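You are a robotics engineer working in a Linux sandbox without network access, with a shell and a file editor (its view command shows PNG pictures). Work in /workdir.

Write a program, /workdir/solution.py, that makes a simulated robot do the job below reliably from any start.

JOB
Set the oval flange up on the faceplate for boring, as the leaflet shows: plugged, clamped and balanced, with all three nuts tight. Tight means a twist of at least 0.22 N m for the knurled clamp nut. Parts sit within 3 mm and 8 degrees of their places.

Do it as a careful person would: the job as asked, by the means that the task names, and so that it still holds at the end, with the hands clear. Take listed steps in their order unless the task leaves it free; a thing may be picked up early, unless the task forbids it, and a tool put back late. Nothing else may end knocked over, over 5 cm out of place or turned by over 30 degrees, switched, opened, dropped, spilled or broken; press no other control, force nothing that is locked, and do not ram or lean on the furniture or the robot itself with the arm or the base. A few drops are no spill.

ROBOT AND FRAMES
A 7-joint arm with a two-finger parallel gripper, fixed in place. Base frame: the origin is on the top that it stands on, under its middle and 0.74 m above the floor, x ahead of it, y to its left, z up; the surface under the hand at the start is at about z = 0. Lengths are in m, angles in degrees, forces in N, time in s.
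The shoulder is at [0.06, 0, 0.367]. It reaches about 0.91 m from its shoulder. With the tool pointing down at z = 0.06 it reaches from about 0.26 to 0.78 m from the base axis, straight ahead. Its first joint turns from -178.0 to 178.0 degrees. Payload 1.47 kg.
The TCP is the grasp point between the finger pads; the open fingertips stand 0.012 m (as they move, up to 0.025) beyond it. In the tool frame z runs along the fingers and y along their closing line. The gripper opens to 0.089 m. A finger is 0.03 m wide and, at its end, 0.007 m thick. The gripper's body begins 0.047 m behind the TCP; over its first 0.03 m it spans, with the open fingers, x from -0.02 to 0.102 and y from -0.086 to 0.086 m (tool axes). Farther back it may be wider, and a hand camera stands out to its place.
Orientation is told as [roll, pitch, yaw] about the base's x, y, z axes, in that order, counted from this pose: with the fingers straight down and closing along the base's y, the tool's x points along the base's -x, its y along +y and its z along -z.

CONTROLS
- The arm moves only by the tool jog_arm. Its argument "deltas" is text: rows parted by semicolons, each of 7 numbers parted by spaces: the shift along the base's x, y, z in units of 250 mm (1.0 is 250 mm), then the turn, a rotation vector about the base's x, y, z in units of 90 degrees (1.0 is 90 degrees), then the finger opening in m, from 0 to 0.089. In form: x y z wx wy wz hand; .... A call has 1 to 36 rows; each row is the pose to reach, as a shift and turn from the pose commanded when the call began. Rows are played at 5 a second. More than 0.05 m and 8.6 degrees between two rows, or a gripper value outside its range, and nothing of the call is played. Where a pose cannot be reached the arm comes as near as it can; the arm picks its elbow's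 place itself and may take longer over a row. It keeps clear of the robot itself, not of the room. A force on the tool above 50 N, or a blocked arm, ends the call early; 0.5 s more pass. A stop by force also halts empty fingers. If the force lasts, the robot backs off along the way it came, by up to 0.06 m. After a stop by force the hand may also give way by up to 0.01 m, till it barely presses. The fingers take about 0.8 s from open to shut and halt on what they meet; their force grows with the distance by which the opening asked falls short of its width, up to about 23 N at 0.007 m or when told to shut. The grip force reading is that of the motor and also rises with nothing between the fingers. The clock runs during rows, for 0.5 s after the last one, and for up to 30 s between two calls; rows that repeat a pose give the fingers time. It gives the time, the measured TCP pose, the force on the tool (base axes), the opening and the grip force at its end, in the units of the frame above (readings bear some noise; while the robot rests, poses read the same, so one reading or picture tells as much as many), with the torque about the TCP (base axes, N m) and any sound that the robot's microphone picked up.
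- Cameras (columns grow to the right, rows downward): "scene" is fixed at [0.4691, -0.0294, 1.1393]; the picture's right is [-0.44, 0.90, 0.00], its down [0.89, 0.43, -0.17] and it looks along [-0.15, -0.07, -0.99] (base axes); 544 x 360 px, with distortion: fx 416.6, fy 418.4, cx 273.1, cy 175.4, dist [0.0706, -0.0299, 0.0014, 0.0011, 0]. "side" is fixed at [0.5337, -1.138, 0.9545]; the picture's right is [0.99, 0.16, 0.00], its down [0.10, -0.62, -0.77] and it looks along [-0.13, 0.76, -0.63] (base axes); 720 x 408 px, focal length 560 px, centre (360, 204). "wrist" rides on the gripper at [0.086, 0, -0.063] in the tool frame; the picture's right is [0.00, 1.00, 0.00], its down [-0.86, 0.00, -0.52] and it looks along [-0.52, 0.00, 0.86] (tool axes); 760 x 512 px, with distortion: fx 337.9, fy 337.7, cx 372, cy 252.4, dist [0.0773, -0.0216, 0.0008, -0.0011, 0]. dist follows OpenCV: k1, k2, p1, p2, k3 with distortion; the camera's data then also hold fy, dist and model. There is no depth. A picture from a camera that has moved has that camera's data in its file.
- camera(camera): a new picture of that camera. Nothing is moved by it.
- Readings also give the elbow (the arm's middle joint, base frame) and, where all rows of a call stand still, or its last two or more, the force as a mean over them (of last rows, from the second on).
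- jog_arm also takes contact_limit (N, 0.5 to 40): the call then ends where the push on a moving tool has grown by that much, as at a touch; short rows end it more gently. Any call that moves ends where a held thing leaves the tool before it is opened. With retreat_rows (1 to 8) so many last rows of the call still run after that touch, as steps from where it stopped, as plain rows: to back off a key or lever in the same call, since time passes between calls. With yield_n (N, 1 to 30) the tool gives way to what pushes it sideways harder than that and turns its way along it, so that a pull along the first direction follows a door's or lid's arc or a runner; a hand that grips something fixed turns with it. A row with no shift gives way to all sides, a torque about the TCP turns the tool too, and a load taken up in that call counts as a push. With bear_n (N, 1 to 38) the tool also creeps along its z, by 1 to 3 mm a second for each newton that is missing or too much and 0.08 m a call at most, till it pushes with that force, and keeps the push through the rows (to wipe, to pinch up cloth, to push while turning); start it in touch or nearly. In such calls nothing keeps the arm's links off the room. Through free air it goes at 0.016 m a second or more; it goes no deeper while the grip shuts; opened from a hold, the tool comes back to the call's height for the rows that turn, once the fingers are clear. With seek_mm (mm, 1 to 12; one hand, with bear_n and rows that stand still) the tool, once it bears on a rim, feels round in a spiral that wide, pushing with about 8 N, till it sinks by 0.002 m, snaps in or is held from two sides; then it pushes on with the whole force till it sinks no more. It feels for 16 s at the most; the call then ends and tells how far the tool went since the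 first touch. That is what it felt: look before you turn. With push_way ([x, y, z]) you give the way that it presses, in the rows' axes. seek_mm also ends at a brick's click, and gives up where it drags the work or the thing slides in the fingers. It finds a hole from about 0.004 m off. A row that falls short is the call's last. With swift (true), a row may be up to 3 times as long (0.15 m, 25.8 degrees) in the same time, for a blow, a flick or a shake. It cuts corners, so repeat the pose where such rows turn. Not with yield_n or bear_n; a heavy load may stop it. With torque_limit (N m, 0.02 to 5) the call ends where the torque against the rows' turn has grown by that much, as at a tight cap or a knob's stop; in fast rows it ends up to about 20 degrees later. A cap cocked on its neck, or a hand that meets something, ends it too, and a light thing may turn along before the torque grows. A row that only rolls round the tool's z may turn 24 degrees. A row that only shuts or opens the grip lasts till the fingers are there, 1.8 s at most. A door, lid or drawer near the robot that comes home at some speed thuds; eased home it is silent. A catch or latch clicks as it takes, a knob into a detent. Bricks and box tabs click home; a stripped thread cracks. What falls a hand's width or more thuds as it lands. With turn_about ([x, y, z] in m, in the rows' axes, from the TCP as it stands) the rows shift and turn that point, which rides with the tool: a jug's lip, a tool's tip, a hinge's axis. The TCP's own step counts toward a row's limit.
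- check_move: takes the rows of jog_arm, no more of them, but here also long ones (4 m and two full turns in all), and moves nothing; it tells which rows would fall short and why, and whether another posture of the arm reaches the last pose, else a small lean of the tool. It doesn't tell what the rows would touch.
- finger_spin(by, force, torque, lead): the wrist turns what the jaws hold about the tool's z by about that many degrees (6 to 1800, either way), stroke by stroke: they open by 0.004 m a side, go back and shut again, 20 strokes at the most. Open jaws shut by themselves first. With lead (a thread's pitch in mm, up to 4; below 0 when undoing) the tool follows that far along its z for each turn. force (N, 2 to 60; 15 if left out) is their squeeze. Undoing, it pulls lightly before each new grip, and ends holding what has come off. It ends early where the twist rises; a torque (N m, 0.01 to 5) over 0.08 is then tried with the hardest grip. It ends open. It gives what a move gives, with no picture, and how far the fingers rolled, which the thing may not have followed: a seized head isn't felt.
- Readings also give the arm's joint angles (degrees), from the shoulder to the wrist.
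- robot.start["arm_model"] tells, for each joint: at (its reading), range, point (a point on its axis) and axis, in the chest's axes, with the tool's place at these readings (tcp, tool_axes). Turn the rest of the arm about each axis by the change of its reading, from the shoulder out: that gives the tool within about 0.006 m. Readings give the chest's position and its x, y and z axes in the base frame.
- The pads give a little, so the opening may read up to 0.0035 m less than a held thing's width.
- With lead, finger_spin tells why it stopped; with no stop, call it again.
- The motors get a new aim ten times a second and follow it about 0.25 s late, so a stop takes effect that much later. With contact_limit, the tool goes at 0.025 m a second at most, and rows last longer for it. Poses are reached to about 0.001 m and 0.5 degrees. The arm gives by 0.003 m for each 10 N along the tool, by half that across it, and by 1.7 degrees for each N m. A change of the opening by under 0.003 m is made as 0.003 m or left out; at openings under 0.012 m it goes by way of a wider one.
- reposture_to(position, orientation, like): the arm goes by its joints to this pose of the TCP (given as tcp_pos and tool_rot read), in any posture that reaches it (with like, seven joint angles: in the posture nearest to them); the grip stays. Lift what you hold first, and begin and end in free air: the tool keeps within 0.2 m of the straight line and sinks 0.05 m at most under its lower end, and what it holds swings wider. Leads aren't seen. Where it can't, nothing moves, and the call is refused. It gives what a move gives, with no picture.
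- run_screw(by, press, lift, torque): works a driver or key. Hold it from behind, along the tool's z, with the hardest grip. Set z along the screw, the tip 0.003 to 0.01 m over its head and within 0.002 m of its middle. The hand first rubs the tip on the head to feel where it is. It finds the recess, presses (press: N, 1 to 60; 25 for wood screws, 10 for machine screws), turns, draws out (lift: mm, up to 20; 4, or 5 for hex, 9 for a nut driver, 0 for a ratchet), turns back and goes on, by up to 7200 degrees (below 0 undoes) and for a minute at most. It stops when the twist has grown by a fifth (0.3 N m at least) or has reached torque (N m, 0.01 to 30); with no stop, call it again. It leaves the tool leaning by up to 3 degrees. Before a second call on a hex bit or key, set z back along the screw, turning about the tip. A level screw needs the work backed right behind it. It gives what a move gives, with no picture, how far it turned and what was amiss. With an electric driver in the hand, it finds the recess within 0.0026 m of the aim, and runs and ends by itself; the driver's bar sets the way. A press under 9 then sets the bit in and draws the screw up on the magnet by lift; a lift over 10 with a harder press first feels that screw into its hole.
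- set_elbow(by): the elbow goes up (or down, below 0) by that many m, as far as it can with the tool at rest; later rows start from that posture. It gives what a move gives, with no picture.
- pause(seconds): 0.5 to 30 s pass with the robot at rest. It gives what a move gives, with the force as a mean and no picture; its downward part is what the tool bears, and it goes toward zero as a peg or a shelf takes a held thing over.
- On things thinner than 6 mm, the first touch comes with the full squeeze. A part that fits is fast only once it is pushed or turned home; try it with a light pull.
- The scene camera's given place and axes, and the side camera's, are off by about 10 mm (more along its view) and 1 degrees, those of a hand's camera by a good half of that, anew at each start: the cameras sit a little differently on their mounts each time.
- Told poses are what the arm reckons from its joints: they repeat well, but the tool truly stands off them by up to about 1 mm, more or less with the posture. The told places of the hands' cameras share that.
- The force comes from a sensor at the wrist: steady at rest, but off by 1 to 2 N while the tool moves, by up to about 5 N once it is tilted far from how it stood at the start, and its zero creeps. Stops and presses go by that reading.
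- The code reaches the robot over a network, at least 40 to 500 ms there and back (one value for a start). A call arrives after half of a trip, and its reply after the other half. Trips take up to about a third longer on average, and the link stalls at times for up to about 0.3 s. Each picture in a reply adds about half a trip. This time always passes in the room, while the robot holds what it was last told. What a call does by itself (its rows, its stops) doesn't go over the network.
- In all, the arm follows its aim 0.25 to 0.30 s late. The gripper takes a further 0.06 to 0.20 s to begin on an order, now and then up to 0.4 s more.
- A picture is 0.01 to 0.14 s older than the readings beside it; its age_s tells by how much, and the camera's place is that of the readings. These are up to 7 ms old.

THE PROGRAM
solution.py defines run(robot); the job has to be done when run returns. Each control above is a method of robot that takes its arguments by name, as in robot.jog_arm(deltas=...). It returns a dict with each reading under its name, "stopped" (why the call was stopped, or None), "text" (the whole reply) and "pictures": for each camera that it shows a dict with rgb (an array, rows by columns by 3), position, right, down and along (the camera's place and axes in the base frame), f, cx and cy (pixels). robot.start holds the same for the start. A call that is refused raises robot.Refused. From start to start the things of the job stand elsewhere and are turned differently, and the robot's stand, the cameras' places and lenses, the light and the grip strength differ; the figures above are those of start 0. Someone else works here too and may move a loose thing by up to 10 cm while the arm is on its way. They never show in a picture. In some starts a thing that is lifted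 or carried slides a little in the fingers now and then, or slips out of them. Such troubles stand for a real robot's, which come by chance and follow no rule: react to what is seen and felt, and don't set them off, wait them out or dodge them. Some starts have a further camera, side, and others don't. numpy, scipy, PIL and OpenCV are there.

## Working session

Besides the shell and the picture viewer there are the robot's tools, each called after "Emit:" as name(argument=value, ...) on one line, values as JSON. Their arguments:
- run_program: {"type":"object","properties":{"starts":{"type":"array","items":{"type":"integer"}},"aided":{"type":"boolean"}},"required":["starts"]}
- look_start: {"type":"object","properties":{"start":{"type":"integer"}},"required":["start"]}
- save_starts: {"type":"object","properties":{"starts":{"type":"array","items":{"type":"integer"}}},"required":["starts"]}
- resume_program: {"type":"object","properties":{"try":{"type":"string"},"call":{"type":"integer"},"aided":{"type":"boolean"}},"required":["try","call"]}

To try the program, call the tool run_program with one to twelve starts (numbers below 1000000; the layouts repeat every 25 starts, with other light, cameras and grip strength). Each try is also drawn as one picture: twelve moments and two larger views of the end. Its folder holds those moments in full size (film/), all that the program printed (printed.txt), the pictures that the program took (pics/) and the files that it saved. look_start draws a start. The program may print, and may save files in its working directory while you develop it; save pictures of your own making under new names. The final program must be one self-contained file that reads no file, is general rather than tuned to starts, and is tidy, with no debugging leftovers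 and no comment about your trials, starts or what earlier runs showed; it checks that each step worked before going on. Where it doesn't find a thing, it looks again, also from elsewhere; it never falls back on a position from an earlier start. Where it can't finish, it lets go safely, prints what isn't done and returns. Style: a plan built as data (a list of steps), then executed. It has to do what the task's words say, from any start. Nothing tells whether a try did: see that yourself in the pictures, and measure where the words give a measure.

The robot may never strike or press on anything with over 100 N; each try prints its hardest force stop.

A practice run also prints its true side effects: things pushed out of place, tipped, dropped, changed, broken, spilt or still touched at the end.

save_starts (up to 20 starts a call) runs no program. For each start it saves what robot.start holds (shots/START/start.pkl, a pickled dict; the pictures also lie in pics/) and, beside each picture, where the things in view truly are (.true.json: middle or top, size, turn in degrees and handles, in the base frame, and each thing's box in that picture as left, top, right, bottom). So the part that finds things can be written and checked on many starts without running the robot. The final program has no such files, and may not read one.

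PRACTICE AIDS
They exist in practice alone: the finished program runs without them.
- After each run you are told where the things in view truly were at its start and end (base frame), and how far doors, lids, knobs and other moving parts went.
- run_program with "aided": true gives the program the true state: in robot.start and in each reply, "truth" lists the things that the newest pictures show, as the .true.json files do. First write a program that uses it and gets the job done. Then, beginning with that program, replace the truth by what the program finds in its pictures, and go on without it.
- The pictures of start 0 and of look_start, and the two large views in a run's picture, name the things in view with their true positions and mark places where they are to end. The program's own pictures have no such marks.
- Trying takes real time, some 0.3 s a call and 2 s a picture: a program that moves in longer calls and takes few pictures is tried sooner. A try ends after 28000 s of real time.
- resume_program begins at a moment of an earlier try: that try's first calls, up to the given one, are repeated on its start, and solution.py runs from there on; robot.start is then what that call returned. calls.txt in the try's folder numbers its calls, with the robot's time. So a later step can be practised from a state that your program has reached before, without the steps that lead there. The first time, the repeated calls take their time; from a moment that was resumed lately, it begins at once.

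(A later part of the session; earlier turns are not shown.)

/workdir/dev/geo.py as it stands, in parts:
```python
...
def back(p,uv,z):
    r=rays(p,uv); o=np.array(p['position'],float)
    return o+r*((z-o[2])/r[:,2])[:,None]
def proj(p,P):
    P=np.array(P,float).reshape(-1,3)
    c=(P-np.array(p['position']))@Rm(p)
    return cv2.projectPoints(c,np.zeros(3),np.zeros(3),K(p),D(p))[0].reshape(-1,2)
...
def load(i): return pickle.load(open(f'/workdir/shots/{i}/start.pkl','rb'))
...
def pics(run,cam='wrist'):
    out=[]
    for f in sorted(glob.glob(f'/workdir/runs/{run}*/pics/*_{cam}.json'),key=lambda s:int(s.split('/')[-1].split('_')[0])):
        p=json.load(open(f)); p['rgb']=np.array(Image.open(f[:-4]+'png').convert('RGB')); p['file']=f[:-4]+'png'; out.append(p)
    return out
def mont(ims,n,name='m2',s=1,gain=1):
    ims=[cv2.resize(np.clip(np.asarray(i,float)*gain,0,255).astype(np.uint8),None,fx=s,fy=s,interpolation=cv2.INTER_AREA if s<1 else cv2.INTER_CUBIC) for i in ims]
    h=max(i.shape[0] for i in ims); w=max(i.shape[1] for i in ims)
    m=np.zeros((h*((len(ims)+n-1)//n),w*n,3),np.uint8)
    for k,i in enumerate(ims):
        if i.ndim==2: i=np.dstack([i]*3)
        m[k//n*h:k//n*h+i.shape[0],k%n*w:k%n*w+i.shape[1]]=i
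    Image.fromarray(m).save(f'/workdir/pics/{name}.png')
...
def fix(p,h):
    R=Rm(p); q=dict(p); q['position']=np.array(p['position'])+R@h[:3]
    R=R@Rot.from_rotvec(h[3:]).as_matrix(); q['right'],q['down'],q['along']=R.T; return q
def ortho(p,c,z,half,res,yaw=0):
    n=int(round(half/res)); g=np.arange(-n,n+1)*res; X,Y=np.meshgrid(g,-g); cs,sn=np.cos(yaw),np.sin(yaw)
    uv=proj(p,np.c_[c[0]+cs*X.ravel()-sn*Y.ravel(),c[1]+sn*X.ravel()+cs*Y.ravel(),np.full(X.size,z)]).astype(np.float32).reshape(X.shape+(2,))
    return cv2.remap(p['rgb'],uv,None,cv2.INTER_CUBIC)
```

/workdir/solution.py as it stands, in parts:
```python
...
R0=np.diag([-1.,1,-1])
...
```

View /workdir/pics/m2.png

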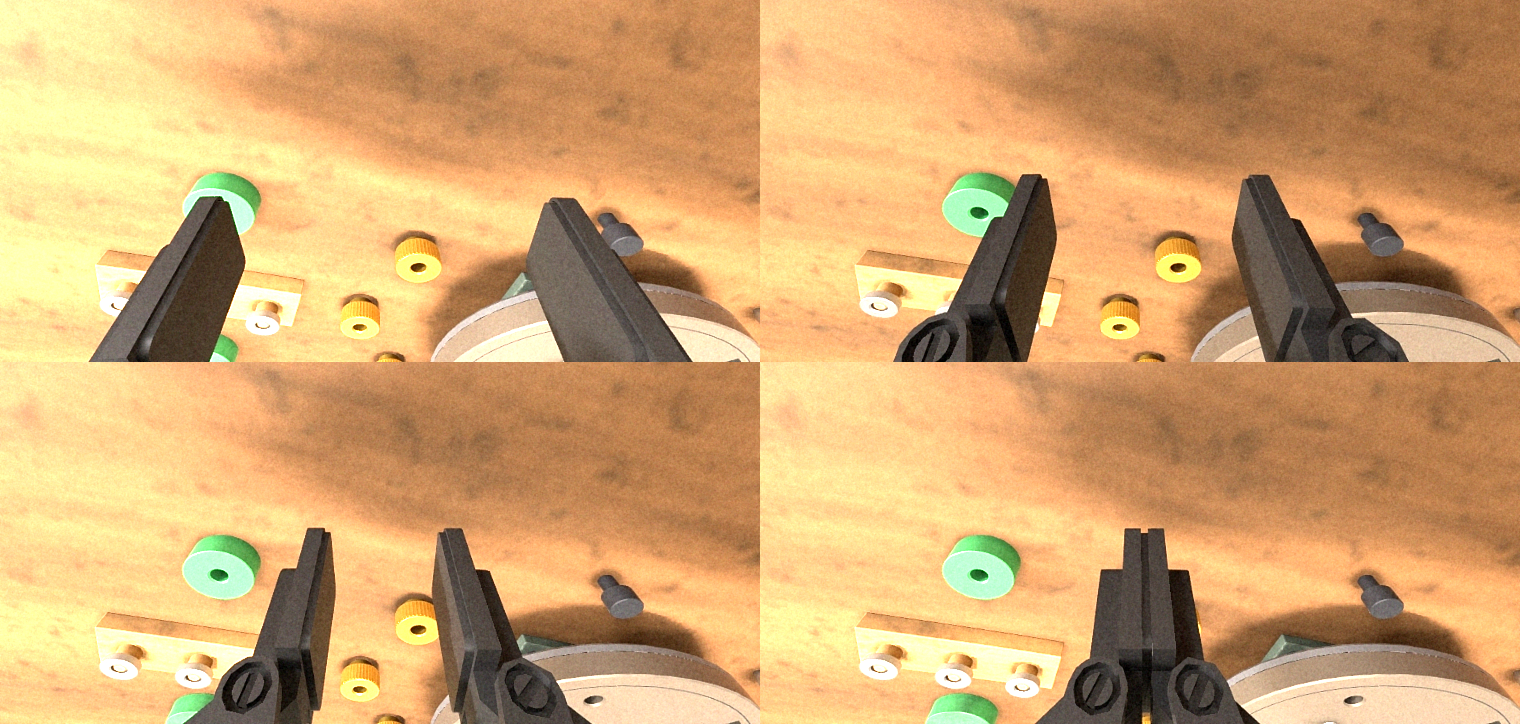

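```bash
cd /workdir
mkdir -p dev/src; cat > dev/src/a_shapes.py <<'EOF'
"""Sets the oval flange up on the faceplate for boring, in the order of the leaflet.

The hand camera is calibrated on the faceplate, and the bench is surveyed. Then each step of
PLAN fetches one part, fits it and checks it. Things are found by matching their outlines and
colours to the pictures. Lengths are in m and angles in degrees, but drawings are in mm.
"""
from dataclasses import dataclass, field
from functools import cached_property

import cv2
import numpy as np
from scipy.ndimage import map_coordinates, maximum_filter
from scipy.optimize import least_squares
from scipy.spatial import ConvexHull
from scipy.spatial.transform import Rotation

MM = 0.001


# ---------------------------------------------------------------- poses

def pose(at=(0, 0, 0), yaw=0.0, pitch=0.0):
    """A 4x4 pose: pitched about y, then turned about z, then shifted."""
    T = np.eye(4)
    T[:3, :3] = Rotation.from_euler('yz', [pitch, yaw], degrees=True).as_matrix()
    T[:3, 3] = at
    return T


def nudge(six):
    """A 4x4 pose from a shift and a rotation vector in radians."""
    T = np.eye(4)
    T[:3, :3] = cv2.Rodrigues(np.array(six[3:], float))[0]
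    T[:3, 3] = six[:3]
    return T


def apply(T, points):
    return np.asarray(points) @ T[:3, :3].T + T[:3, 3]


def inverse(T):
    return np.linalg.inv(T)


def heading(vector):
    return np.degrees(np.arctan2(vector[1], vector[0]))


def towards(angle):
    return np.array([np.cos(np.radians(angle)), np.sin(np.radians(angle)), 0.0])


def wrap(angle, period=360):
    return (angle + period / 2) % period - period / 2


def apart(a, b):
    """The distance between two points, seen from above."""
    return np.hypot(a[0] - b[0], a[1] - b[1])


UP = np.array([0.0, 0.0, 1.0])


# ---------------------------------------------------------------- shapes

class Solid:
    """A convex body of one colour, given by its corners."""

    def __init__(self, corners, colour=None):
        self.corners = np.asarray(corners, float) * MM
        self.colour = colour
        self.hull = ConvexHull(self.corners)
        self.planes = np.unique(self.hull.equations.round(6), axis=0)

    def blocks(self, points, eye):
        """Which of the points this body hides from the eye."""
        normals, offsets = self.planes[:, :3].T, self.planes[:, 3]
        depth = -(points @ normals + offsets + 0.2 * MM)
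        slope = (eye - points) @ normals
        cut = depth / np.where(slope == 0, 1e-12, slope)
        return np.where(slope < 0, cut, 0).max(1) < np.where(slope >= 0, cut, 1).min(1)

    def skin(self, spacing):
        """Points spread over the surface, about that far apart."""
        points = [self.corners]
        for a, b, c in self.corners[self.hull.simplices]:
            n = int(max(np.linalg.norm(b - a), np.linalg.norm(c - a), np.linalg.norm(c - b)) / spacing) + 1
            i, j = np.triu_indices(n + 1)
            points.append(a + np.outer(i / n, b - a) + np.outer(1 - j / n, c - a))
        points = np.vstack(points)
        return points[np.unique((points / spacing).round(), axis=0, return_index=True)[1]]


def circle(radius, x=0.0, count=40):
    angles = np.linspace(0, 2 * np.pi, count, endpoint=False)
    return np.c_[x + radius * np.cos(angles), radius * np.sin(angles)]


def at_height(outline, z):
    return np.c_[outline, np.full(len(outline), z)]


def lathe(colour, *rings):
    """A turned body through rings of (radius, height)."""
    return Solid(np.vstack([at_height(circle(r), z) for r, z in rings]), colour)


def disc(colour, radius, low, high, chamfer=0.6):
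    return lathe(colour, (radius - chamfer, low), (radius, low + chamfer),
                 (radius, high - chamfer), (radius - chamfer, high))


def slab(colour, outline, low, high):
    return Solid(np.vstack([at_height(outline, low), at_height(outline, high)]), colour)


def block(x, y, z, colour=None):
    return Solid([(a, b, c) for a in x for b in y for c in z], colour)


@dataclass(eq=False)
class Shape:
    """A thing as drawn: its bodies, and its bores as (x, radius, low, high).

    A part is gripped across `width`, with the fingertips `tips` above its foot. Its look repeats
    after a turn of `period` (0 if it is round), and `two_faced` parts have no wrong side up.
    """
    name: str
    solids: list
    bores: list = field(default_factory=list)
    width: float = 0
    tips: float = 0
    period: float = 0
    two_faced: bool = False

    @cached_property
    def corners(self):
        return np.vstack([solid.corners for solid in self.solids])

    @cached_property
    def height(self):
        return self.corners[:, 2].max()

    @cached_property
    def radius(self):
        return np.hypot(*self.corners[:, :2].T).max()

    @cached_property
    def middle(self):
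        return UP * self.height / 2

    @cached_property
    def skin(self):
        spacing = np.clip(self.radius / 25, 2.5 * MM, 10 * MM)
        return np.vstack([solid.skin(spacing) for solid in self.solids])


BUSH = Shape('locating bush', [disc('copper', 13, 12, 22, 0.9), disc('copper', 9, 0, 12.5, 0.9)],
             [(0, 5.4, 1, 21)], width=26 * MM, tips=13 * MM)
BUTTON = Shape('rest button', [disc('black', 9, 12, 22), disc('black', 5, 0, 12.5, 0.9)],
               width=18 * MM, tips=13 * MM)
FLANGE = Shape('oval flange',
               [slab('steel', np.vstack([circle(15, -40), circle(25), circle(15, 40)]), 0.3, 11.7),
                disc('steel', 16, 11, 28)],
               [(0, 9, 1, 27), (-40, 5.5, 1, 11), (40, 5.5, 1, 11)], width=32 * MM, tips=13.5 * MM, period=180)
PLUG = Shape('locating plug', [lathe('red', (9, 20), (9, 40.5), (7.5, 42)),
                               lathe('steel', (2, 0), (5, 5), (5, 20.5))], width=18 * MM, tips=24 * MM)
POST = Shape('heel post', [disc('steel', 10, 12, 34), disc('steel', 5, 0, 12.5, 0.9),
                           lathe('steel', (3.5, 33.5), (3.5, 39.5), (2, 41))], width=20 * MM, tips=16 * MM)
STRAP = Shape('strap clamp',
              [slab('blue', [(-33, -12), (21, -12), (33, -6), (33, 6), (21, 12), (-33, 12)], 0.2, 9.8)],
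              [(7, 5.6, 1, 9), (-23, 4.2, 1, 9)], width=24 * MM, tips=1.5 * MM, period=360, two_faced=True)
LARGE_WEIGHT = Shape('large balance weight', [disc('green', 28, 0, 14)], [(0, 5.5, 1, 13)],
                     width=56 * MM, tips=2 * MM, two_faced=True)
SMALL_WEIGHT = Shape('small balance weight', [disc('green', 21, 0, 14)], [(0, 5.5, 1, 13)],
                     width=42 * MM, tips=2 * MM, two_faced=True)
WASHER = Shape('clamp washer', [disc('steel', 12, 0, 5, 0.4)], [(0, 5.5, 0.8, 4.2)],
               width=24 * MM, tips=-2 * MM, two_faced=True)
NUT = Shape('clamp nut', [disc('brass', 15, 6, 18), disc('brass', 10, 0, 6.5)], [(0, 5.2, 1, 17)],
            width=30 * MM, tips=6 * MM)
PARTS = [BUSH, BUTTON, FLANGE, PLUG, POST, STRAP, LARGE_WEIGHT, SMALL_WEIGHT, WASHER, NUT]

# The faceplate's frame lies in its face, with x towards the outer bush hole.
FACE_HEIGHT = 45 * MM
FACEPLATE = Shape('faceplate', [slab('steel', circle(110, count=90), -22, 0)])
STUDS = [(40, 44, 49), (40, -44, 49), (-72, 0, 45)]
STUD_SHAPES = Shape('studs', [slab('steel', circle(5, count=12) + (x, y), 0, top) for x, y, top in STUDS])


def face_marks():
    """The scribed rings and the edges of the slots: points, directions across, and which are lines."""
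    points, across, lines = [], [], []
    for radius in (55, 100):
        ring = circle(1, count=90)
        points += list(ring * radius)
        across += list(ring)
        lines += [True] * len(ring)
    for angle in (180, 125, -125):
        u, v = towards(angle)[:2], towards(angle + 90)[:2]
        edges = [(r * u + 5 * side * v, side * v) for r in np.linspace(39, 93, 16) for side in (1, -1)]
        edges += [(r * u + s * v, side * u) for r, side in ((36, -1), (96, 1)) for s in np.linspace(-3, 3, 5)]
        points += [point for point, _ in edges]
        across += [normal for _, normal in edges]
        lines += [False] * len(edges)
    return at_height(np.array(points), 0) * MM, at_height(np.array(across), 0), np.array(lines)


MARKS, MARKS_ACROSS, MARK_IS_LINE = face_marks()


@dataclass(eq=False)
class Thing:
    """A shape at a place, and how well that matched the picture."""
    shape: Shape
    T: np.ndarray
    score: float = 0.0

    @property
    def middle(self):
        return apply(self.T, self.shape.middle)

    @property
    def skin(self):
        return apply(self.T, self.shape.skin)

    @property
    def upright(self):
        return self.T[2, 2] > 0.97

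    def hides(self, points, eye):
        back = inverse(self.T)
        points, eye = apply(back, points), apply(back, eye)
        return np.any([solid.blocks(points, eye) for solid in self.shape.solids], axis=0)


EOF
cat > dev/src/b_view.py <<'EOF'
# ---------------------------------------------------------------- pictures

class View:
    """A picture with its camera; `trim` takes the told place of the camera to the true one."""

    def __init__(self, picture, trim=np.eye(4)):
        self.rgb = np.asarray(picture['rgb'])[..., :3].astype(np.float32)
        self.focal = np.array([picture['f'], picture.get('fy', picture['f'])])
        self.centre = np.array([picture['cx'], picture['cy']])
        self.dist = np.array(picture.get('dist', np.zeros(5)), float)
        self.told = np.eye(4)
        self.told[:3, :3] = Rotation.from_matrix(
            np.array([picture['right'], picture['down'], picture['along']]).T).as_matrix()
        self.told[:3, 3] = picture['position']
        self.T = self.told @ trim
        self.screens = []

    @property
    def eye(self):
        return self.T[:3, 3]

    def project(self, points, T=None):
        T = self.T if T is None else T
        local = (np.asarray(points) - T[:3, 3]) @ T[:3, :3]
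        x, y = np.moveaxis(local[..., :2] / np.maximum(local[..., 2:], 1e-3), -1, 0)
        k1, k2, p1, p2, k3 = self.dist
        r2 = np.minimum(x * x + y * y, 2.5)
        gain = 1 + r2 * (k1 + r2 * (k2 + r2 * k3))
        bent = np.stack([x * gain + 2 * p1 * x * y + p2 * (r2 + 2 * x * x),
                         y * gain + 2 * p2 * x * y + p1 * (r2 + 2 * y * y)], -1)
        return bent * self.focal + self.centre

    def frames(self, uv, margin=3):
        height, width = self.rgb.shape[:2]
        return ((uv >= margin) & (uv < np.array([width, height]) - margin)).all(-1)

    def sees(self, points):
        """Which points lie in the picture and behind none of the things that screen it."""
        seen = self.frames(self.project(points))
        for screen in self.screens:
            if seen.any():
                seen[seen] = ~screen.hides(points[seen], self.eye)
        return seen

    def sample(self, image, uv):
        flat = np.clip(uv, -10, 2000).astype(np.float32).reshape(-1, uv.shape[-2], 2)
        return cv2.remap(image, flat, None, cv2.INTER_LINEAR).reshape(uv.shape[:-1] + image.shape[2:])

    def pixel_size(self, point):
        return (point - self.eye) @ self.T[:3, 2] / self.focal[0]

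    @cached_property
    def grey(self):
        return cv2.GaussianBlur(self.rgb.mean(2), (0, 0), 0.7)

    @cached_property
    def slopes(self):
        """Gradients of brightness and of two colour differences, relative to the local brightness."""
        red, green, blue = cv2.split(self.rgb)
        layers = [self.grey] + [cv2.GaussianBlur(layer, (0, 0), 1.1) for layer in
                                (1.2 * (red - blue), 2.0 * green - red - blue)]
        layers = cv2.merge(layers)
        level = cv2.GaussianBlur(self.grey, (0, 0), 3)[..., None] + 30
        return [cv2.Sobel(layers, cv2.CV_32F, dx, 1 - dx, scale=1 / 8) / level for dx in (1, 0)]

    @cached_property
    def grain(self):
        """The gradient that noise and texture alone give."""
        gx, gy = self.slopes
        return float(np.sqrt(np.median((gx * gx + gy * gy).sum(2)))) + 0.002

    @cached_property
    def edges(self):
        """Each pixel's edge direction as a doubled angle; its length nears 1 on a clear edge."""
        gx, gy = self.slopes
        power = (gx * gx + gy * gy).sum(2) + (2 * self.grain) ** 2
        return cv2.merge([(gx * gx - gy * gy).sum(2) / power, 2 * (gx * gy).sum(2) / power])

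    @cached_property
    def chroma(self):
        """Red over green, green over blue and brightness, all as logarithms."""
        red, green, blue = cv2.split(np.log(cv2.GaussianBlur(self.rgb, (0, 0), 1.0) + 6))
        return cv2.merge([red - green, green - blue, green])

    def agreement(self, uv, normals):
        """How well the picture has edges at these pixels that lie across these normals."""
        doubled = np.stack([normals[..., 0] ** 2 - normals[..., 1] ** 2, 2 * normals.prod(-1)], -1)
        return (self.sample(self.edges, uv) * doubled).sum(-1)

    def normals(self, points, across, along):
        """The picture's normals of edges that run along `along`, pointing the way of `across`."""
        uv = self.project(points)
        tangent = self.project(points + 1e-4 * along) - uv
        normal = tangent[:, ::-1] * (1, -1) / (np.linalg.norm(tangent, axis=1, keepdims=True) + 1e-12)
        return normal * np.sign(((self.project(points + 1e-4 * across) - uv) * normal).sum(1, keepdims=True))


def crest(response, offsets, least, reach):
    """Per row, the offset of the strongest peak near zero, and whether there is one."""
    inner = response[:, 1:-1]
    peaks = (inner >= response[:, :-2]) & (inner > response[:, 2:]) & (inner > least)
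    best = (peaks * inner * np.exp(-(offsets[1:-1] / reach) ** 2)).argmax(1)
    rows = np.arange(len(best))
    before, here, after = (response[rows, best + k] for k in range(3))
    fine = 0.5 * (before - after) / np.minimum(before - 2 * here + after, -1e-9)
    return offsets[best + 1] + np.clip(fine, -1, 1) * (offsets[1] - offsets[0]), peaks.any(1)


def outline(thing, view, count=110):
    """The visible edges of a thing: points in its own frame, and their normals in the picture."""
    shape, T = thing.shape, thing.T
    eye = apply(inverse(T), view.eye)
    loops = []
    for solid in shape.solids:
        uv = view.project(apply(T, solid.corners))
        loops.append((solid, solid.corners[cv2.convexHull(uv.astype(np.float32), returnPoints=False)[:, 0]]))
    for x, radius, low, high in shape.bores:
        for z, side in ((high, 1), (low, -1)):
            ray = eye - np.array([x, 0, z]) * MM
            if side * ray[2] > 0.3 * np.linalg.norm(ray):
                rim = at_height(circle(radius, x, 24), z) * MM
                owner = min(shape.solids, key=lambda s: (rim @ s.planes[:, :3].T + s.planes[:, 3]).max())
                loops.append((owner, rim))
    rings = [np.vstack([loop, loop[:1]]) for _, loop in loops]
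    runs = [np.diff(view.project(apply(T, ring)), axis=0) for ring in rings]
    lengths = [np.r_[0, np.linalg.norm(run, axis=1).cumsum()] + 1e-9 * np.arange(len(run) + 1) for run in runs]
    spacing = max(sum(length[-1] for length in lengths) / count, 1.0)
    points, normals = [], []
    for (owner, _), ring, run, length in zip(loops, rings, runs, lengths):
        stations = np.arange(spacing / 2, length[-1], spacing)
        index = np.searchsorted(length, stations) - 1
        span = np.diff(length)[index, None]
        here = ring[index] + (ring[index + 1] - ring[index]) * (stations[:, None] - length[index, None]) / span
        free = np.ones(len(here), bool)
        for solid in shape.solids:
            if solid is not owner and len(here):
                free &= ~solid.blocks(here, eye)
        points.append(here[free])
        normals.append((run[index, ::-1] * (1, -1) / span)[free])
    return np.vstack(points), np.vstack(normals)


def visible_outline(thing, view):
    """The part of the outline that the view shows, and what share of the whole that is."""
    points, normals = outline(thing, view)
    seen = view.sees(apply(thing.T, points))
    return points[seen], normals[seen], seen.sum() / max(len(seen), 1)


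def match(thing, view):
    """How well the outline lies on edges, from 0 to 1; an outline that is mostly hidden counts less."""
    points, normals, share = visible_outline(thing, view)
    if len(points) < 8:
        return 0.0
    agreement = view.agreement(view.project(apply(thing.T, points)), normals)
    return float(agreement.mean() * min(1, share / 0.6))


def slide(thing, view, reach, axes=np.eye(3)[:2]):
    """The thing, shifted along two axes by up to `reach` to where its outline matches best."""
    points, normals, share = visible_outline(thing, view)
    if len(points) < 8:
        return Thing(thing.shape, thing.T)
    points = apply(thing.T, points)
    uv = view.project(points)
    rates = np.array([view.project(points + axis * MM) - uv for axis in axes]) / MM
    steps = np.linspace(-reach, reach, 2 * int(min(reach / view.pixel_size(thing.middle) / 1.3, 14) + 1) + 1)
    shifts = np.stack(np.meshgrid(steps, steps), -1).reshape(-1, 2)
    scores = view.agreement(uv + np.tensordot(shifts, rates, 1), normals).mean(1) * min(1, share / 0.6)
    best = scores.argmax()
    return Thing(thing.shape, pose(shifts[best] @ axes) @ thing.T, float(scores[best]))


def refine(thing, views, play, frame=np.eye(4), reaches=(3.0, 2.0, 1.3)):
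    """Fits a thing's outline to the edges of some views.

    `play` tells how far it may be off: three shifts in mm and three turns in degrees, along the
    axes of `frame` and about the thing's middle.
    """
    scale = np.r_[np.array(play[:3]) * MM, np.radians(play[3:])]
    pivot = frame.copy()
    pivot[:3, 3] = thing.middle
    local = inverse(pivot) @ thing.T
    state = np.zeros(6)
    for reach in reaches:
        now = Thing(thing.shape, pivot @ nudge(state * scale) @ local)
        moved = [pivot @ nudge((state + 0.01 * unit) * scale) @ local for unit in np.eye(6)]
        rates, gaps = [np.zeros((0, 6))], [np.zeros(0)]
        for view in views:
            points, normals, _ = visible_outline(now, view)
            if len(points) < 8:
                continue
            uv = view.project(apply(now.T, points))
            offsets = np.arange(-reach - 0.5, reach + 0.6, 0.5)
            line = uv[:, None] + offsets[:, None] * normals[:, None]
            gx, gy = (view.sample(slope, line) for slope in view.slopes)
            steepness = np.linalg.norm(gx * normals[:, :1, None] + gy * normals[:, 1:, None], axis=2)
            gap, found = crest(steepness, offsets, 2 * view.grain, reach)
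            rate = [((view.project(apply(T, points)) - uv) * normals).sum(1) / 0.01 for T in moved]
            rates.append(np.array(rate).T[found])
            gaps.append(gap[found])
        rates, gaps, step = np.vstack(rates), np.concatenate(gaps), np.zeros(6)
        for softness in (reach, reach / 2, 0.5):
            weighted = rates.T * 0.3 / (1 + ((gaps - rates @ step) / softness) ** 2)
            step = np.linalg.solve(weighted @ rates + np.eye(6), weighted @ gaps - state)
        state = state + step
    result = Thing(thing.shape, pivot @ nudge(state * scale) @ local)
    result.score = float(np.mean([match(result, view) for view in views]))
    return result


# ---------------------------------------------------------------- the faceplate

def top_view(view, image, xs, ys, z):
    """An image of the view, laid flat on a level grid; and the grid's points."""
    grid = np.stack(np.broadcast_arrays(xs[None], ys[:, None], z), -1)
    return view.sample(image, view.project(grid)), grid


def spot_faceplate(view):
    """The rough pose of the faceplate, from the pattern of its dark slots and holes; and a score."""
    cell = 2.5 * MM
    flat, grid = top_view(view, view.grey, np.arange(-0.1, 0.95, cell), np.arange(-0.8, 0.8, cell), FACE_HEIGHT)
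    flat = np.log(flat + 15)
    dark = np.minimum(cv2.morphologyEx(flat, cv2.MORPH_BLACKHAT, np.ones((11, 11), np.uint8)), 0.6)
    dark = cv2.GaussianBlur(dark, (0, 0), 1) + np.indices(dark.shape).sum(0).astype(np.float32) % 2 * 0.04
    fine = np.zeros((425, 425), np.float32)
    for angle in (180, 125, -125):
        u, v = towards(angle)[:2], towards(angle + 90)[:2]
        corners = np.array([36 * u + 5 * v, 96 * u + 5 * v, 96 * u - 5 * v, 36 * u - 5 * v])
        cv2.fillConvexPoly(fine, (212 + 2 * corners).round().astype(np.int32), 1)
    for x, y, r in ((0, 0, 9), (80, 0, 9), (40, 17, 5), (40, -17, 5), (40, 74, 5), (40, -74, 5)):
        cv2.circle(fine, (212 + 2 * x, 212 + 2 * y), 2 * r, 0.7, -1)
    pattern = cv2.GaussianBlur(cv2.resize(fine, (85, 85), interpolation=cv2.INTER_AREA), (0, 0), 1)
    inside = (np.hypot(*(np.indices(pattern.shape) - 42)) < 41).astype(np.float32)
    mean, power = (cv2.filter2D(layer, -1, inside / inside.sum()) for layer in (dark, dark * dark))
    spread = np.sqrt(np.maximum(power - mean * mean, 1e-4) * inside.sum())
    best = (-1.0, None)
    for yaw in range(0, 360, 4):
        turned = cv2.warpAffine(pattern, cv2.getRotationMatrix2D((42, 42), -yaw, 1), (85, 85))
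        turned = (turned - turned[inside > 0].mean()) * inside
        _, score, _, (column, row) = cv2.minMaxLoc(cv2.filter2D(dark, -1, turned / np.linalg.norm(turned)) / spread)
        if score > best[0]:
            best = (score, pose(grid[row, column], yaw))
    return best


def find_marks(view, plate, reach):
    """Where the view shows the faceplate's marks: their points, pixels and normals."""
    points = apply(plate, MARKS)
    across = MARKS_ACROSS @ plate[:3, :3].T
    normals = view.normals(points, across, np.cross(UP, across))
    uv = view.project(points)
    offsets = np.arange(-reach - 2, reach + 2.1, 0.25)
    line = uv[:, None] + offsets[:, None] * normals[:, None]
    grey = map_coordinates(view.grey, [line[..., 1], line[..., 0]], order=3, mode='nearest') + 10
    rise = (grey[:, 10:-6] - grey[:, 6:-10]) / grey.mean(1, keepdims=True)
    dip = (grey[:, 14:-2] + grey[:, 2:-14]) / (2 * grey[:, 8:-8]) - 1
    gap, found = crest(np.where(MARK_IS_LINE[:, None], dip / 0.025, rise / 0.07), offsets[8:-8], 1, 2 * reach)
    found &= view.sees(points + UP * 0.3 * MM)
    return MARKS[found], (uv + gap[:, None] * normals)[found], normals[found]


def locate_faceplate(view, plate, reaches=(3, 1.5)):
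    """The faceplate's pose as this view shows it, and the number of marks that agree with it."""
    for reach in reaches:
        marks, pixels, normals = find_marks(view, plate, reach)

        def misfit(x):
            seen = view.project(apply(plate @ nudge([*x[:3], 0, 0, x[3]]), marks))
            return np.r_[((seen - pixels) * normals).sum(1), x / (0.01, 0.01, 0.01, 0.1)]

        fit = least_squares(misfit, np.zeros(4), x_scale=MM, loss='soft_l1', f_scale=0.3)
        plate = plate @ nudge([*fit.x[:3], 0, 0, fit.x[3]])
    return plate, int((abs(fit.fun[:-4]) < 0.6).sum())


def calibrate(sightings, plate):
    """The camera's trim and the faceplate's pose that suit all (view, marks, pixels, normals) best."""
    def misfit(x):
        trim, moved = nudge(x[:6]), plate @ nudge([*x[6:9], 0, 0, x[9]])
        gaps = [((view.project(apply(moved, marks), view.told @ trim) - pixels) * normals).sum(1)
                for view, marks, pixels, normals in sightings]
        return np.r_[0.05 * np.concatenate(gaps), x[:6] / np.repeat([0.1, 0.2], 3),
                     (moved[2, 3] - FACE_HEIGHT) / (2 * MM)]

    x = least_squares(misfit, np.zeros(10), x_scale=MM, loss='soft_l1', f_scale=0.05).x
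    return nudge(x[:6]), plate @ nudge([*x[6:9], 0, 0, x[9]])


EOF
cat > dev/build.sh <<'EOF'
#!/bin/bash
cd /workdir/dev; cat src/*.py > sol.py
if [ -n "$1" ]; then cat sol.py "$@" > ../solution.py; else cp sol.py ../solution.py; fi
EOF
chmod +x dev/build.sh; cd dev; cat src/*.py > sol.py; cat > t1.py <<'EOF'
import time,os,pickle,json
from sol import *
import geo
np.set_printoptions(suppress=True,precision=3,linewidth=200)
ids=sorted(int(i) for i in os.listdir('../shots'))
out={}
for i in ids:
    d=geo.load(i); s=''; t=time.time(); res={}
    for c,p in d['pictures'].items():
        v=View(p); sc,T=spot_faceplate(v); res[c]=(sc,T); s+=f' {c} {sc:.2f} {T[0,3]:.3f} {T[1,3]:.3f} {heading(T[:,0]):.0f} |'
    out[i]=res
    print(i,s,round(time.time()-t,1))
pickle.dump(out,open('spots.pkl','wb'))
EOF
python3 t1.py
```

```text
0  scene 0.86 0.415 -0.100 -48 | wrist 0.89 0.413 -0.073 -44 | side 0.89 0.413 -0.090 -44 | 5.2
1  scene 0.92 0.493 -0.118 -44 | wrist 0.84 0.518 -0.118 -44 | side 0.85 0.515 -0.103 -48 | 4.4
2  scene 0.52 0.495 -0.168 -44 | wrist 0.87 0.485 -0.158 -44 | side 0.88 0.483 -0.150 -44 | 4.8
3  scene 0.92 0.518 -0.130 -44 | wrist 0.56 0.613 -0.175 -112 | side 0.90 0.525 -0.128 -44 | 4.9
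4  scene 0.88 0.398 -0.093 -44 | wrist 0.80 0.418 -0.090 -44 | side 0.89 0.405 -0.133 -44 | 4.8
5  scene 0.90 0.243 -0.295 -88 | wrist 0.55 0.945 -0.695 -92 | side 0.85 0.228 -0.290 -88 | 5.1
6  scene 0.89 0.418 -0.100 -44 | wrist 0.87 0.403 -0.095 -44 | side 0.91 0.408 -0.093 -44 | 4.6
7  scene 0.89 0.488 -0.095 -44 | wrist 0.81 0.478 -0.088 -44 | side 0.89 0.490 -0.078 -44 | 4.3
8  scene 0.44 0.070 0.227 -52 | wrist 0.72 0.400 0.277 0 | side 0.75 0.420 0.252 0 | 4.3
9  scene 0.91 0.463 -0.160 -44 | wrist 0.82 0.485 -0.158 -44 | side 0.89 0.468 -0.160 -44 | 4.7
10  scene 0.91 0.428 0.285 0 | wrist 0.91 0.455 0.277 0 | side 0.90 0.443 0.272 0 | 4.5
11  scene 0.87 0.498 -0.143 -44 | wrist 0.87 0.518 -0.125 -44 | side 0.84 0.513 -0.120 -44 | 4.2
25  scene 0.91 0.400 -0.090 -44 | wrist 0.52 0.440 0.057 76 | side 0.89 0.413 -0.088 -44 | 4.5
26  scene 0.89 0.503 -0.098 -44 | wrist 0.64 0.515 -0.125 -44 | side 0.90 0.513 -0.125 -44 | 4.5
27  scene 0.91 0.478 -0.158 -44 | wrist 0.63 0.475 -0.148 -104 | side 0.89 0.483 -0.163 -44 | 4.9
28  scene 0.87 0.523 -0.123 -44 | wrist 0.86 0.520 -0.120 -44 | side 0.88 0.510 -0.120 -44 | 5.2
29  scene 0.92 0.410 -0.090 -44 | wrist 0.84 0.413 -0.093 -44 | side 0.90 0.398 -0.093 -44 | 4.7
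30  scene 0.47 0.638 -0.740 -92 | wrist 0.84 0.223 -0.300 -88 | side 0.84 0.223 -0.298 -88 | 4.7
31  scene 0.59 0.403 -0.083 -44 | wrist 0.76 0.410 -0.085 -44 | side 0.89 0.388 -0.085 -44 | 4.5
32  scene 0.63 0.475 -0.053 -44 | wrist 0.89 0.478 -0.090 -44 | side 0.90 0.473 -0.080 -44 | 4.8
33  scene 0.67 0.410 0.267 0 | wrist 0.86 0.398 0.277 0 | side 0.87 0.383 0.280 0 | 4.5
34  scene 0.91 0.485 -0.170 -44 | wrist 0.90 0.478 -0.163 -44 | side 0.89 0.475 -0.150 -44 | 4.5
35  scene 0.90 0.460 0.242 0 | wrist 0.55 0.663 0.045 -68 | side 0.91 0.428 0.285 0 | 5.0
36  scene 0.91 0.513 -0.130 -44 | wrist 0.77 0.508 -0.120 -44 | side 0.90 0.518 -0.120 -44 | 8.0
50  scene 0.87 0.393 -0.068 -44 | wrist 0.72 0.405 -0.090 -44 | side 0.83 0.410 -0.098 -44 | 5.5
51  scene 0.86 0.503 -0.138 -44 | wrist 0.84 0.518 -0.123 -44 | side 0.89 0.505 -0.125 -44 | 4.7
52  scene 0.85 0.480 -0.158 -48 | wrist 0.88 0.478 -0.165 -44 | side 0.86 0.478 -0.165 -44 | 5.1
53  scene 0.91 0.505 -0.123 -44 | wrist 0.80 0.520 -0.123 -44 | side 0.90 0.510 -0.128 -44 | 5.2
54  scene 0.88 0.383 -0.133 -44 | wrist 0.90 0.400 -0.088 -44 | side 0.88 0.400 -0.095 -44 | 4.7
55  scene 0.88 0.253 -0.288 -92 | wrist 0.47 0.215 -0.308 -148 | side 0.85 0.228 -0.305 -88 | 4.8
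56  scene 0.90 0.423 -0.078 -44 | wrist 0.48 0.515 0.357 124 | side 0.89 0.415 -0.088 -44 | 5.1
57  scene 0.90 0.483 -0.085 -44 | wrist 0.88 0.480 -0.085 -44 | side 0.88 0.493 -0.080 -44 | 5.1
```

```bash
cd /workdir/dev; cat > t2.py <<'EOF'
import time,os,pickle,json
from sol import *
import geo
S=pickle.load(open('spots.pkl','rb')); ims=[]; PL={}
for i in range(12):
    Ts=[T for j in (i,i+25,i+50) if j in S for sc,T in S[j].values() if sc>0.75]
    c=np.median([T[:3,3] for T in Ts],0); yaw=round(np.median([heading(T[:,0]) for T in Ts])/45)*45; PL[i]=(c,yaw)
    j=max((j for j in (i,i+25,i+50) if j in S),key=lambda j:S[j]['scene'][0]); T=S[j]['scene'][1]
    p=geo.load(j)['pictures']['scene']; res=0.0025
    im=np.clip(geo.ortho(p,T[:3,3],0.0,0.62,res,np.radians(yaw))*1.3,0,255).astype(np.uint8); n=im.shape[0]//2
    P=inverse(pose(c,yaw)); t=json.load(open(f'../shots/{i}/pics/000_scene.true.json'))['things']
    q=np.array([apply(P,x['centre']) for x in t]); gap=min(np.hypot(*qq[:2])-.11-x['size'][0]/2 for qq,x in zip(q,t) if 'flange' not in x['name'])
    dd=min(np.hypot(*(q[a]-q[b])[:2])-t[a]['size'][0]/2-t[b]['size'][0]/2 for a in range(1,16) for b in range(1,a) if 'washer' not in t[a]['name'])
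    print(i,c.round(3),yaw,q.min(0)[:2].round(2),q.max(0)[:2].round(2),'gap to plate %.3f, parts %.3f'%(gap,dd),apply(P,[.06,0,0]).round(2))
    for qq in q: cv2.circle(im,(int(n+qq[0]/res),int(n-qq[1]/res)),2,(0,255,255),-1)
    for y in (.15,.2): cv2.line(im,(0,int(n-y/res)),(2*n,int(n-y/res)),(255,255,0),1)
    for x in (-.2,0,.2): cv2.line(im,(int(n+x/res),0),(int(n+x/res),n-50),(255,255,0),1)
    ims.append(im[n-150:n+190])
geo.mont(ims,4); pickle.dump(PL,open('plates.pkl','wb'))
EOF
python3 t2.py
```

```text
0 [ 0.413 -0.09   0.045] -45 [-0.44 -0.14] [0.33 0.22] gap to plate 0.017, parts 0.032 [-0.31 -0.19 -0.04]
1 [ 0.509 -0.12   0.045] -45 [-0.45 -0.26] [0.32 0.29] gap to plate 0.001, parts 0.036 [-0.4  -0.23 -0.04]
2 [ 0.48  -0.158  0.045] -45 [-0.46 -0.21] [0.3  0.31] gap to plate 0.038, parts 0.059 [-0.41 -0.19 -0.04]
3 [ 0.519 -0.123  0.045] -45 [-0.47 -0.18] [0.35 0.25] gap to plate 0.023, parts 0.043 [-0.41 -0.24 -0.04]
4 [ 0.4   -0.093  0.045] -45 [-0.32 -0.25] [0.41 0.3 ] gap to plate 0.034, parts 0.033 [-0.31 -0.18 -0.04]
5 [ 0.228 -0.296  0.045] -90 [-0.47 -0.15] [0.38 0.3 ] gap to plate 0.013, parts 0.032 [-0.3  -0.17 -0.04]
6 [ 0.41  -0.088  0.045] -45 [-0.37 -0.2 ] [0.31 0.26] gap to plate 0.003, parts 0.037 [-0.31 -0.19 -0.04]
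7 [ 0.481 -0.085  0.045] -45 [-0.38 -0.17] [0.36 0.27] gap to plate 0.011, parts 0.031 [-0.36 -0.24 -0.04]
8 [0.39  0.279 0.045] 0 [-0.52 -0.16] [0.23 0.22] gap to plate -0.003, parts 0.035 [-0.33 -0.28 -0.04]
9 [ 0.476 -0.16   0.045] -45 [-0.4  -0.12] [0.36 0.23] gap to plate 0.002, parts 0.036 [-0.41 -0.18 -0.04]
10 [0.443 0.277 0.045] 0 [-0.47 -0.12] [0.28 0.3 ] gap to plate 0.004, parts 0.051 [-0.38 -0.28 -0.04]
11 [ 0.513 -0.123  0.045] -45 [-0.43 -0.15] [0.33 0.25] gap to plate 0.003, parts 0.033 [-0.41 -0.23 -0.04]
```

View /workdir/pics/m2.png

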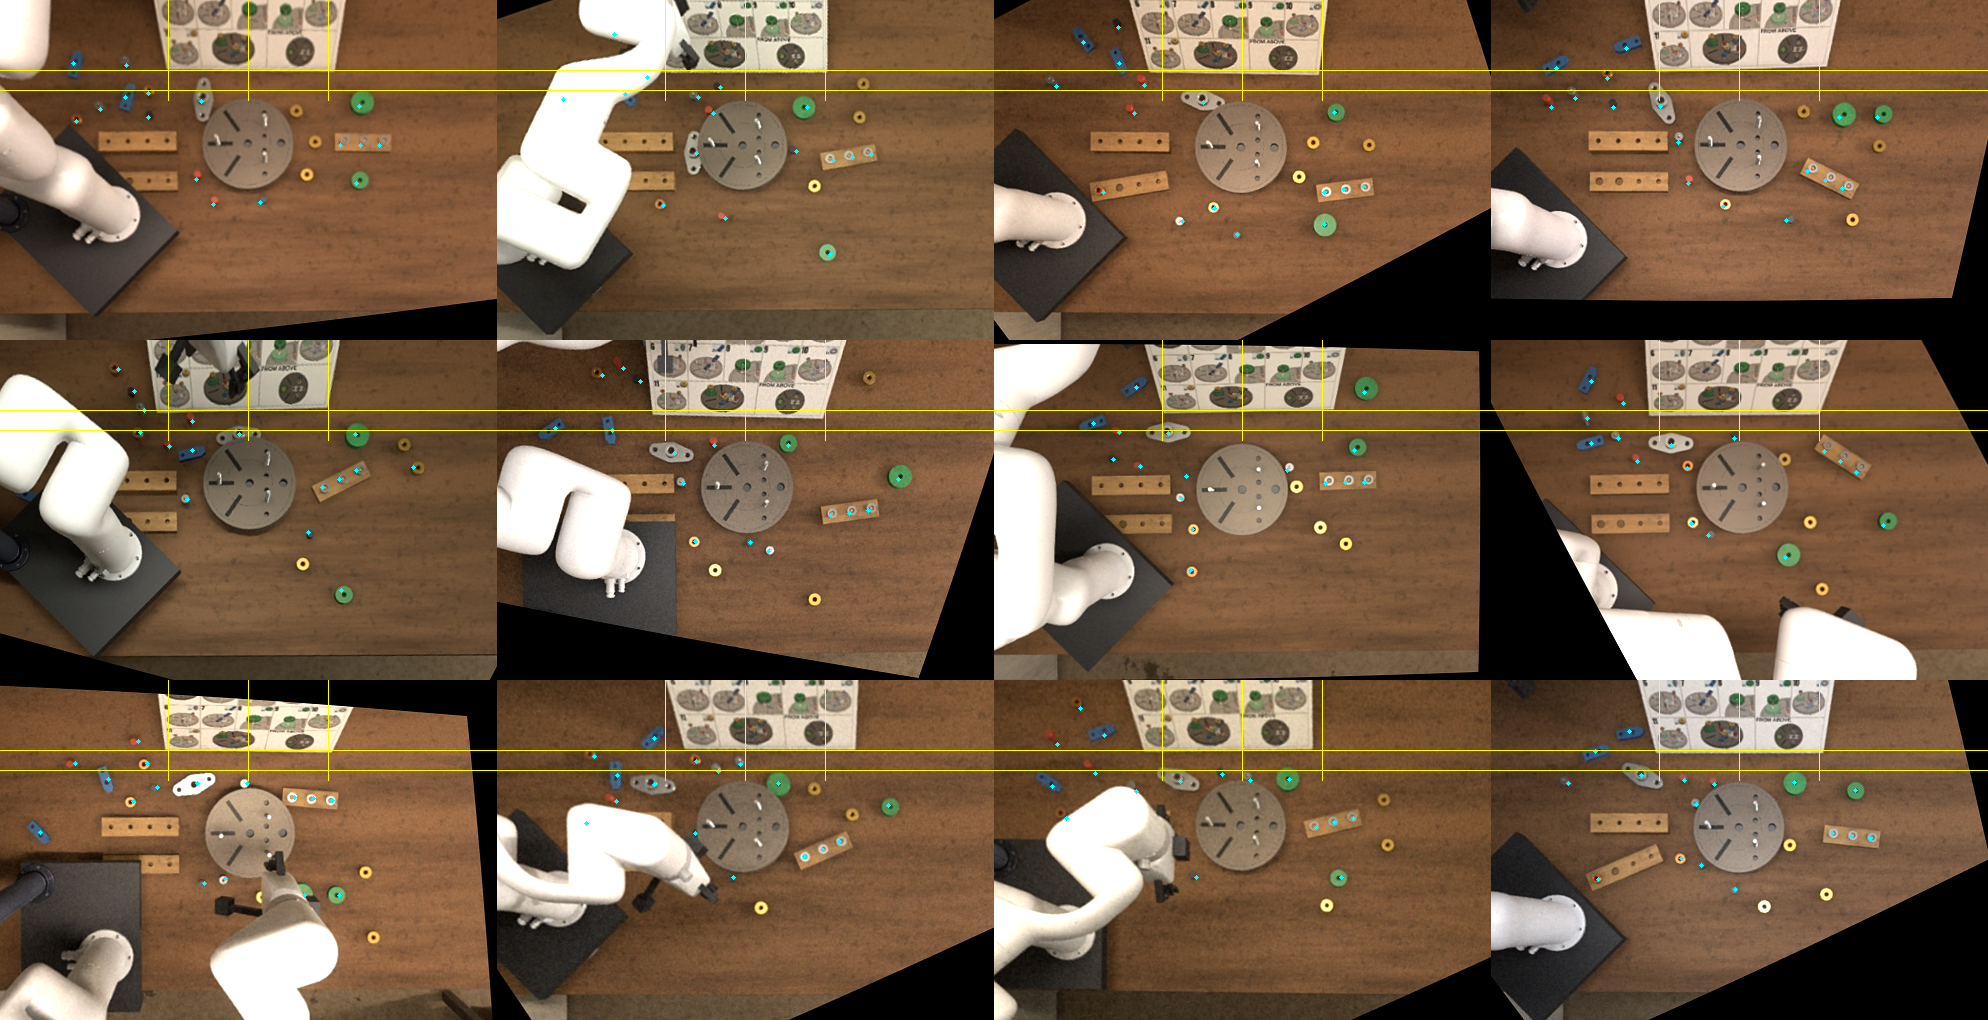

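```bash
cd /workdir/dev; cat > t3.py <<'EOF'
from geo import *
import sol
x=pickle.load(open('cal1.pkl','rb')); P=[fix(p,x[:6]) for p in pics('006')]; Q=[fix(p,x[:6]) for p in pics('004')]
T=sol.pose([0.42,-0.36,0.1],60)@np.diag([-1,1,-1,1.])
def plane(p,f,a,b,res,gain):
    A,B=np.meshgrid(np.arange(*a,res),np.arange(*b,res)); uv=proj(p,f(A.ravel(),B.ravel())).astype(np.float32).reshape(A.shape+(2,))
    im=np.clip(cv2.remap(p['rgb'],uv,None,cv2.INTER_CUBIC)*float(gain),0,255).astype(np.uint8); st=res*50
    for u in np.arange(np.ceil(a[0]/st)*st,a[1],st):
        for v in np.arange(np.ceil(b[0]/st)*st,b[1],st): cv2.circle(im,(int(round((u-a[0])/res)),int(round((v-b[0])/res))),2,(0,255,255) if abs(u)<1e-6 or abs(v)<1e-6 else (255,0,0),-1)
    return im
ims=[plane(P[-4],lambda a,b:sol.apply(T,np.c_[a,a*0-.0444,b]),(-.04,.04),(-.06,.03),.0002,4),
 plane(P[-1],lambda a,b:sol.apply(T,np.c_[b*0+.015,a,b]),(-.04,.04),(-.06,.03),.0002,4)]
d=load(0)
ims+=[plane(Q[25],lambda a,b:np.c_[a,b,a*0+.02],(.1,.5),(-.2,.25),.001,1.5)]
for i,c in ((3,'scene'),(4,'scene')):
    ims+=[plane(load(i)['pictures'][c],lambda a,b:np.c_[a,b,a*0+.1],(-.2,.2),(-.22,.23),.001,1.8)]
mont(ims,5)
EOF
python3 t3.py
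```

```text
(no output)
```

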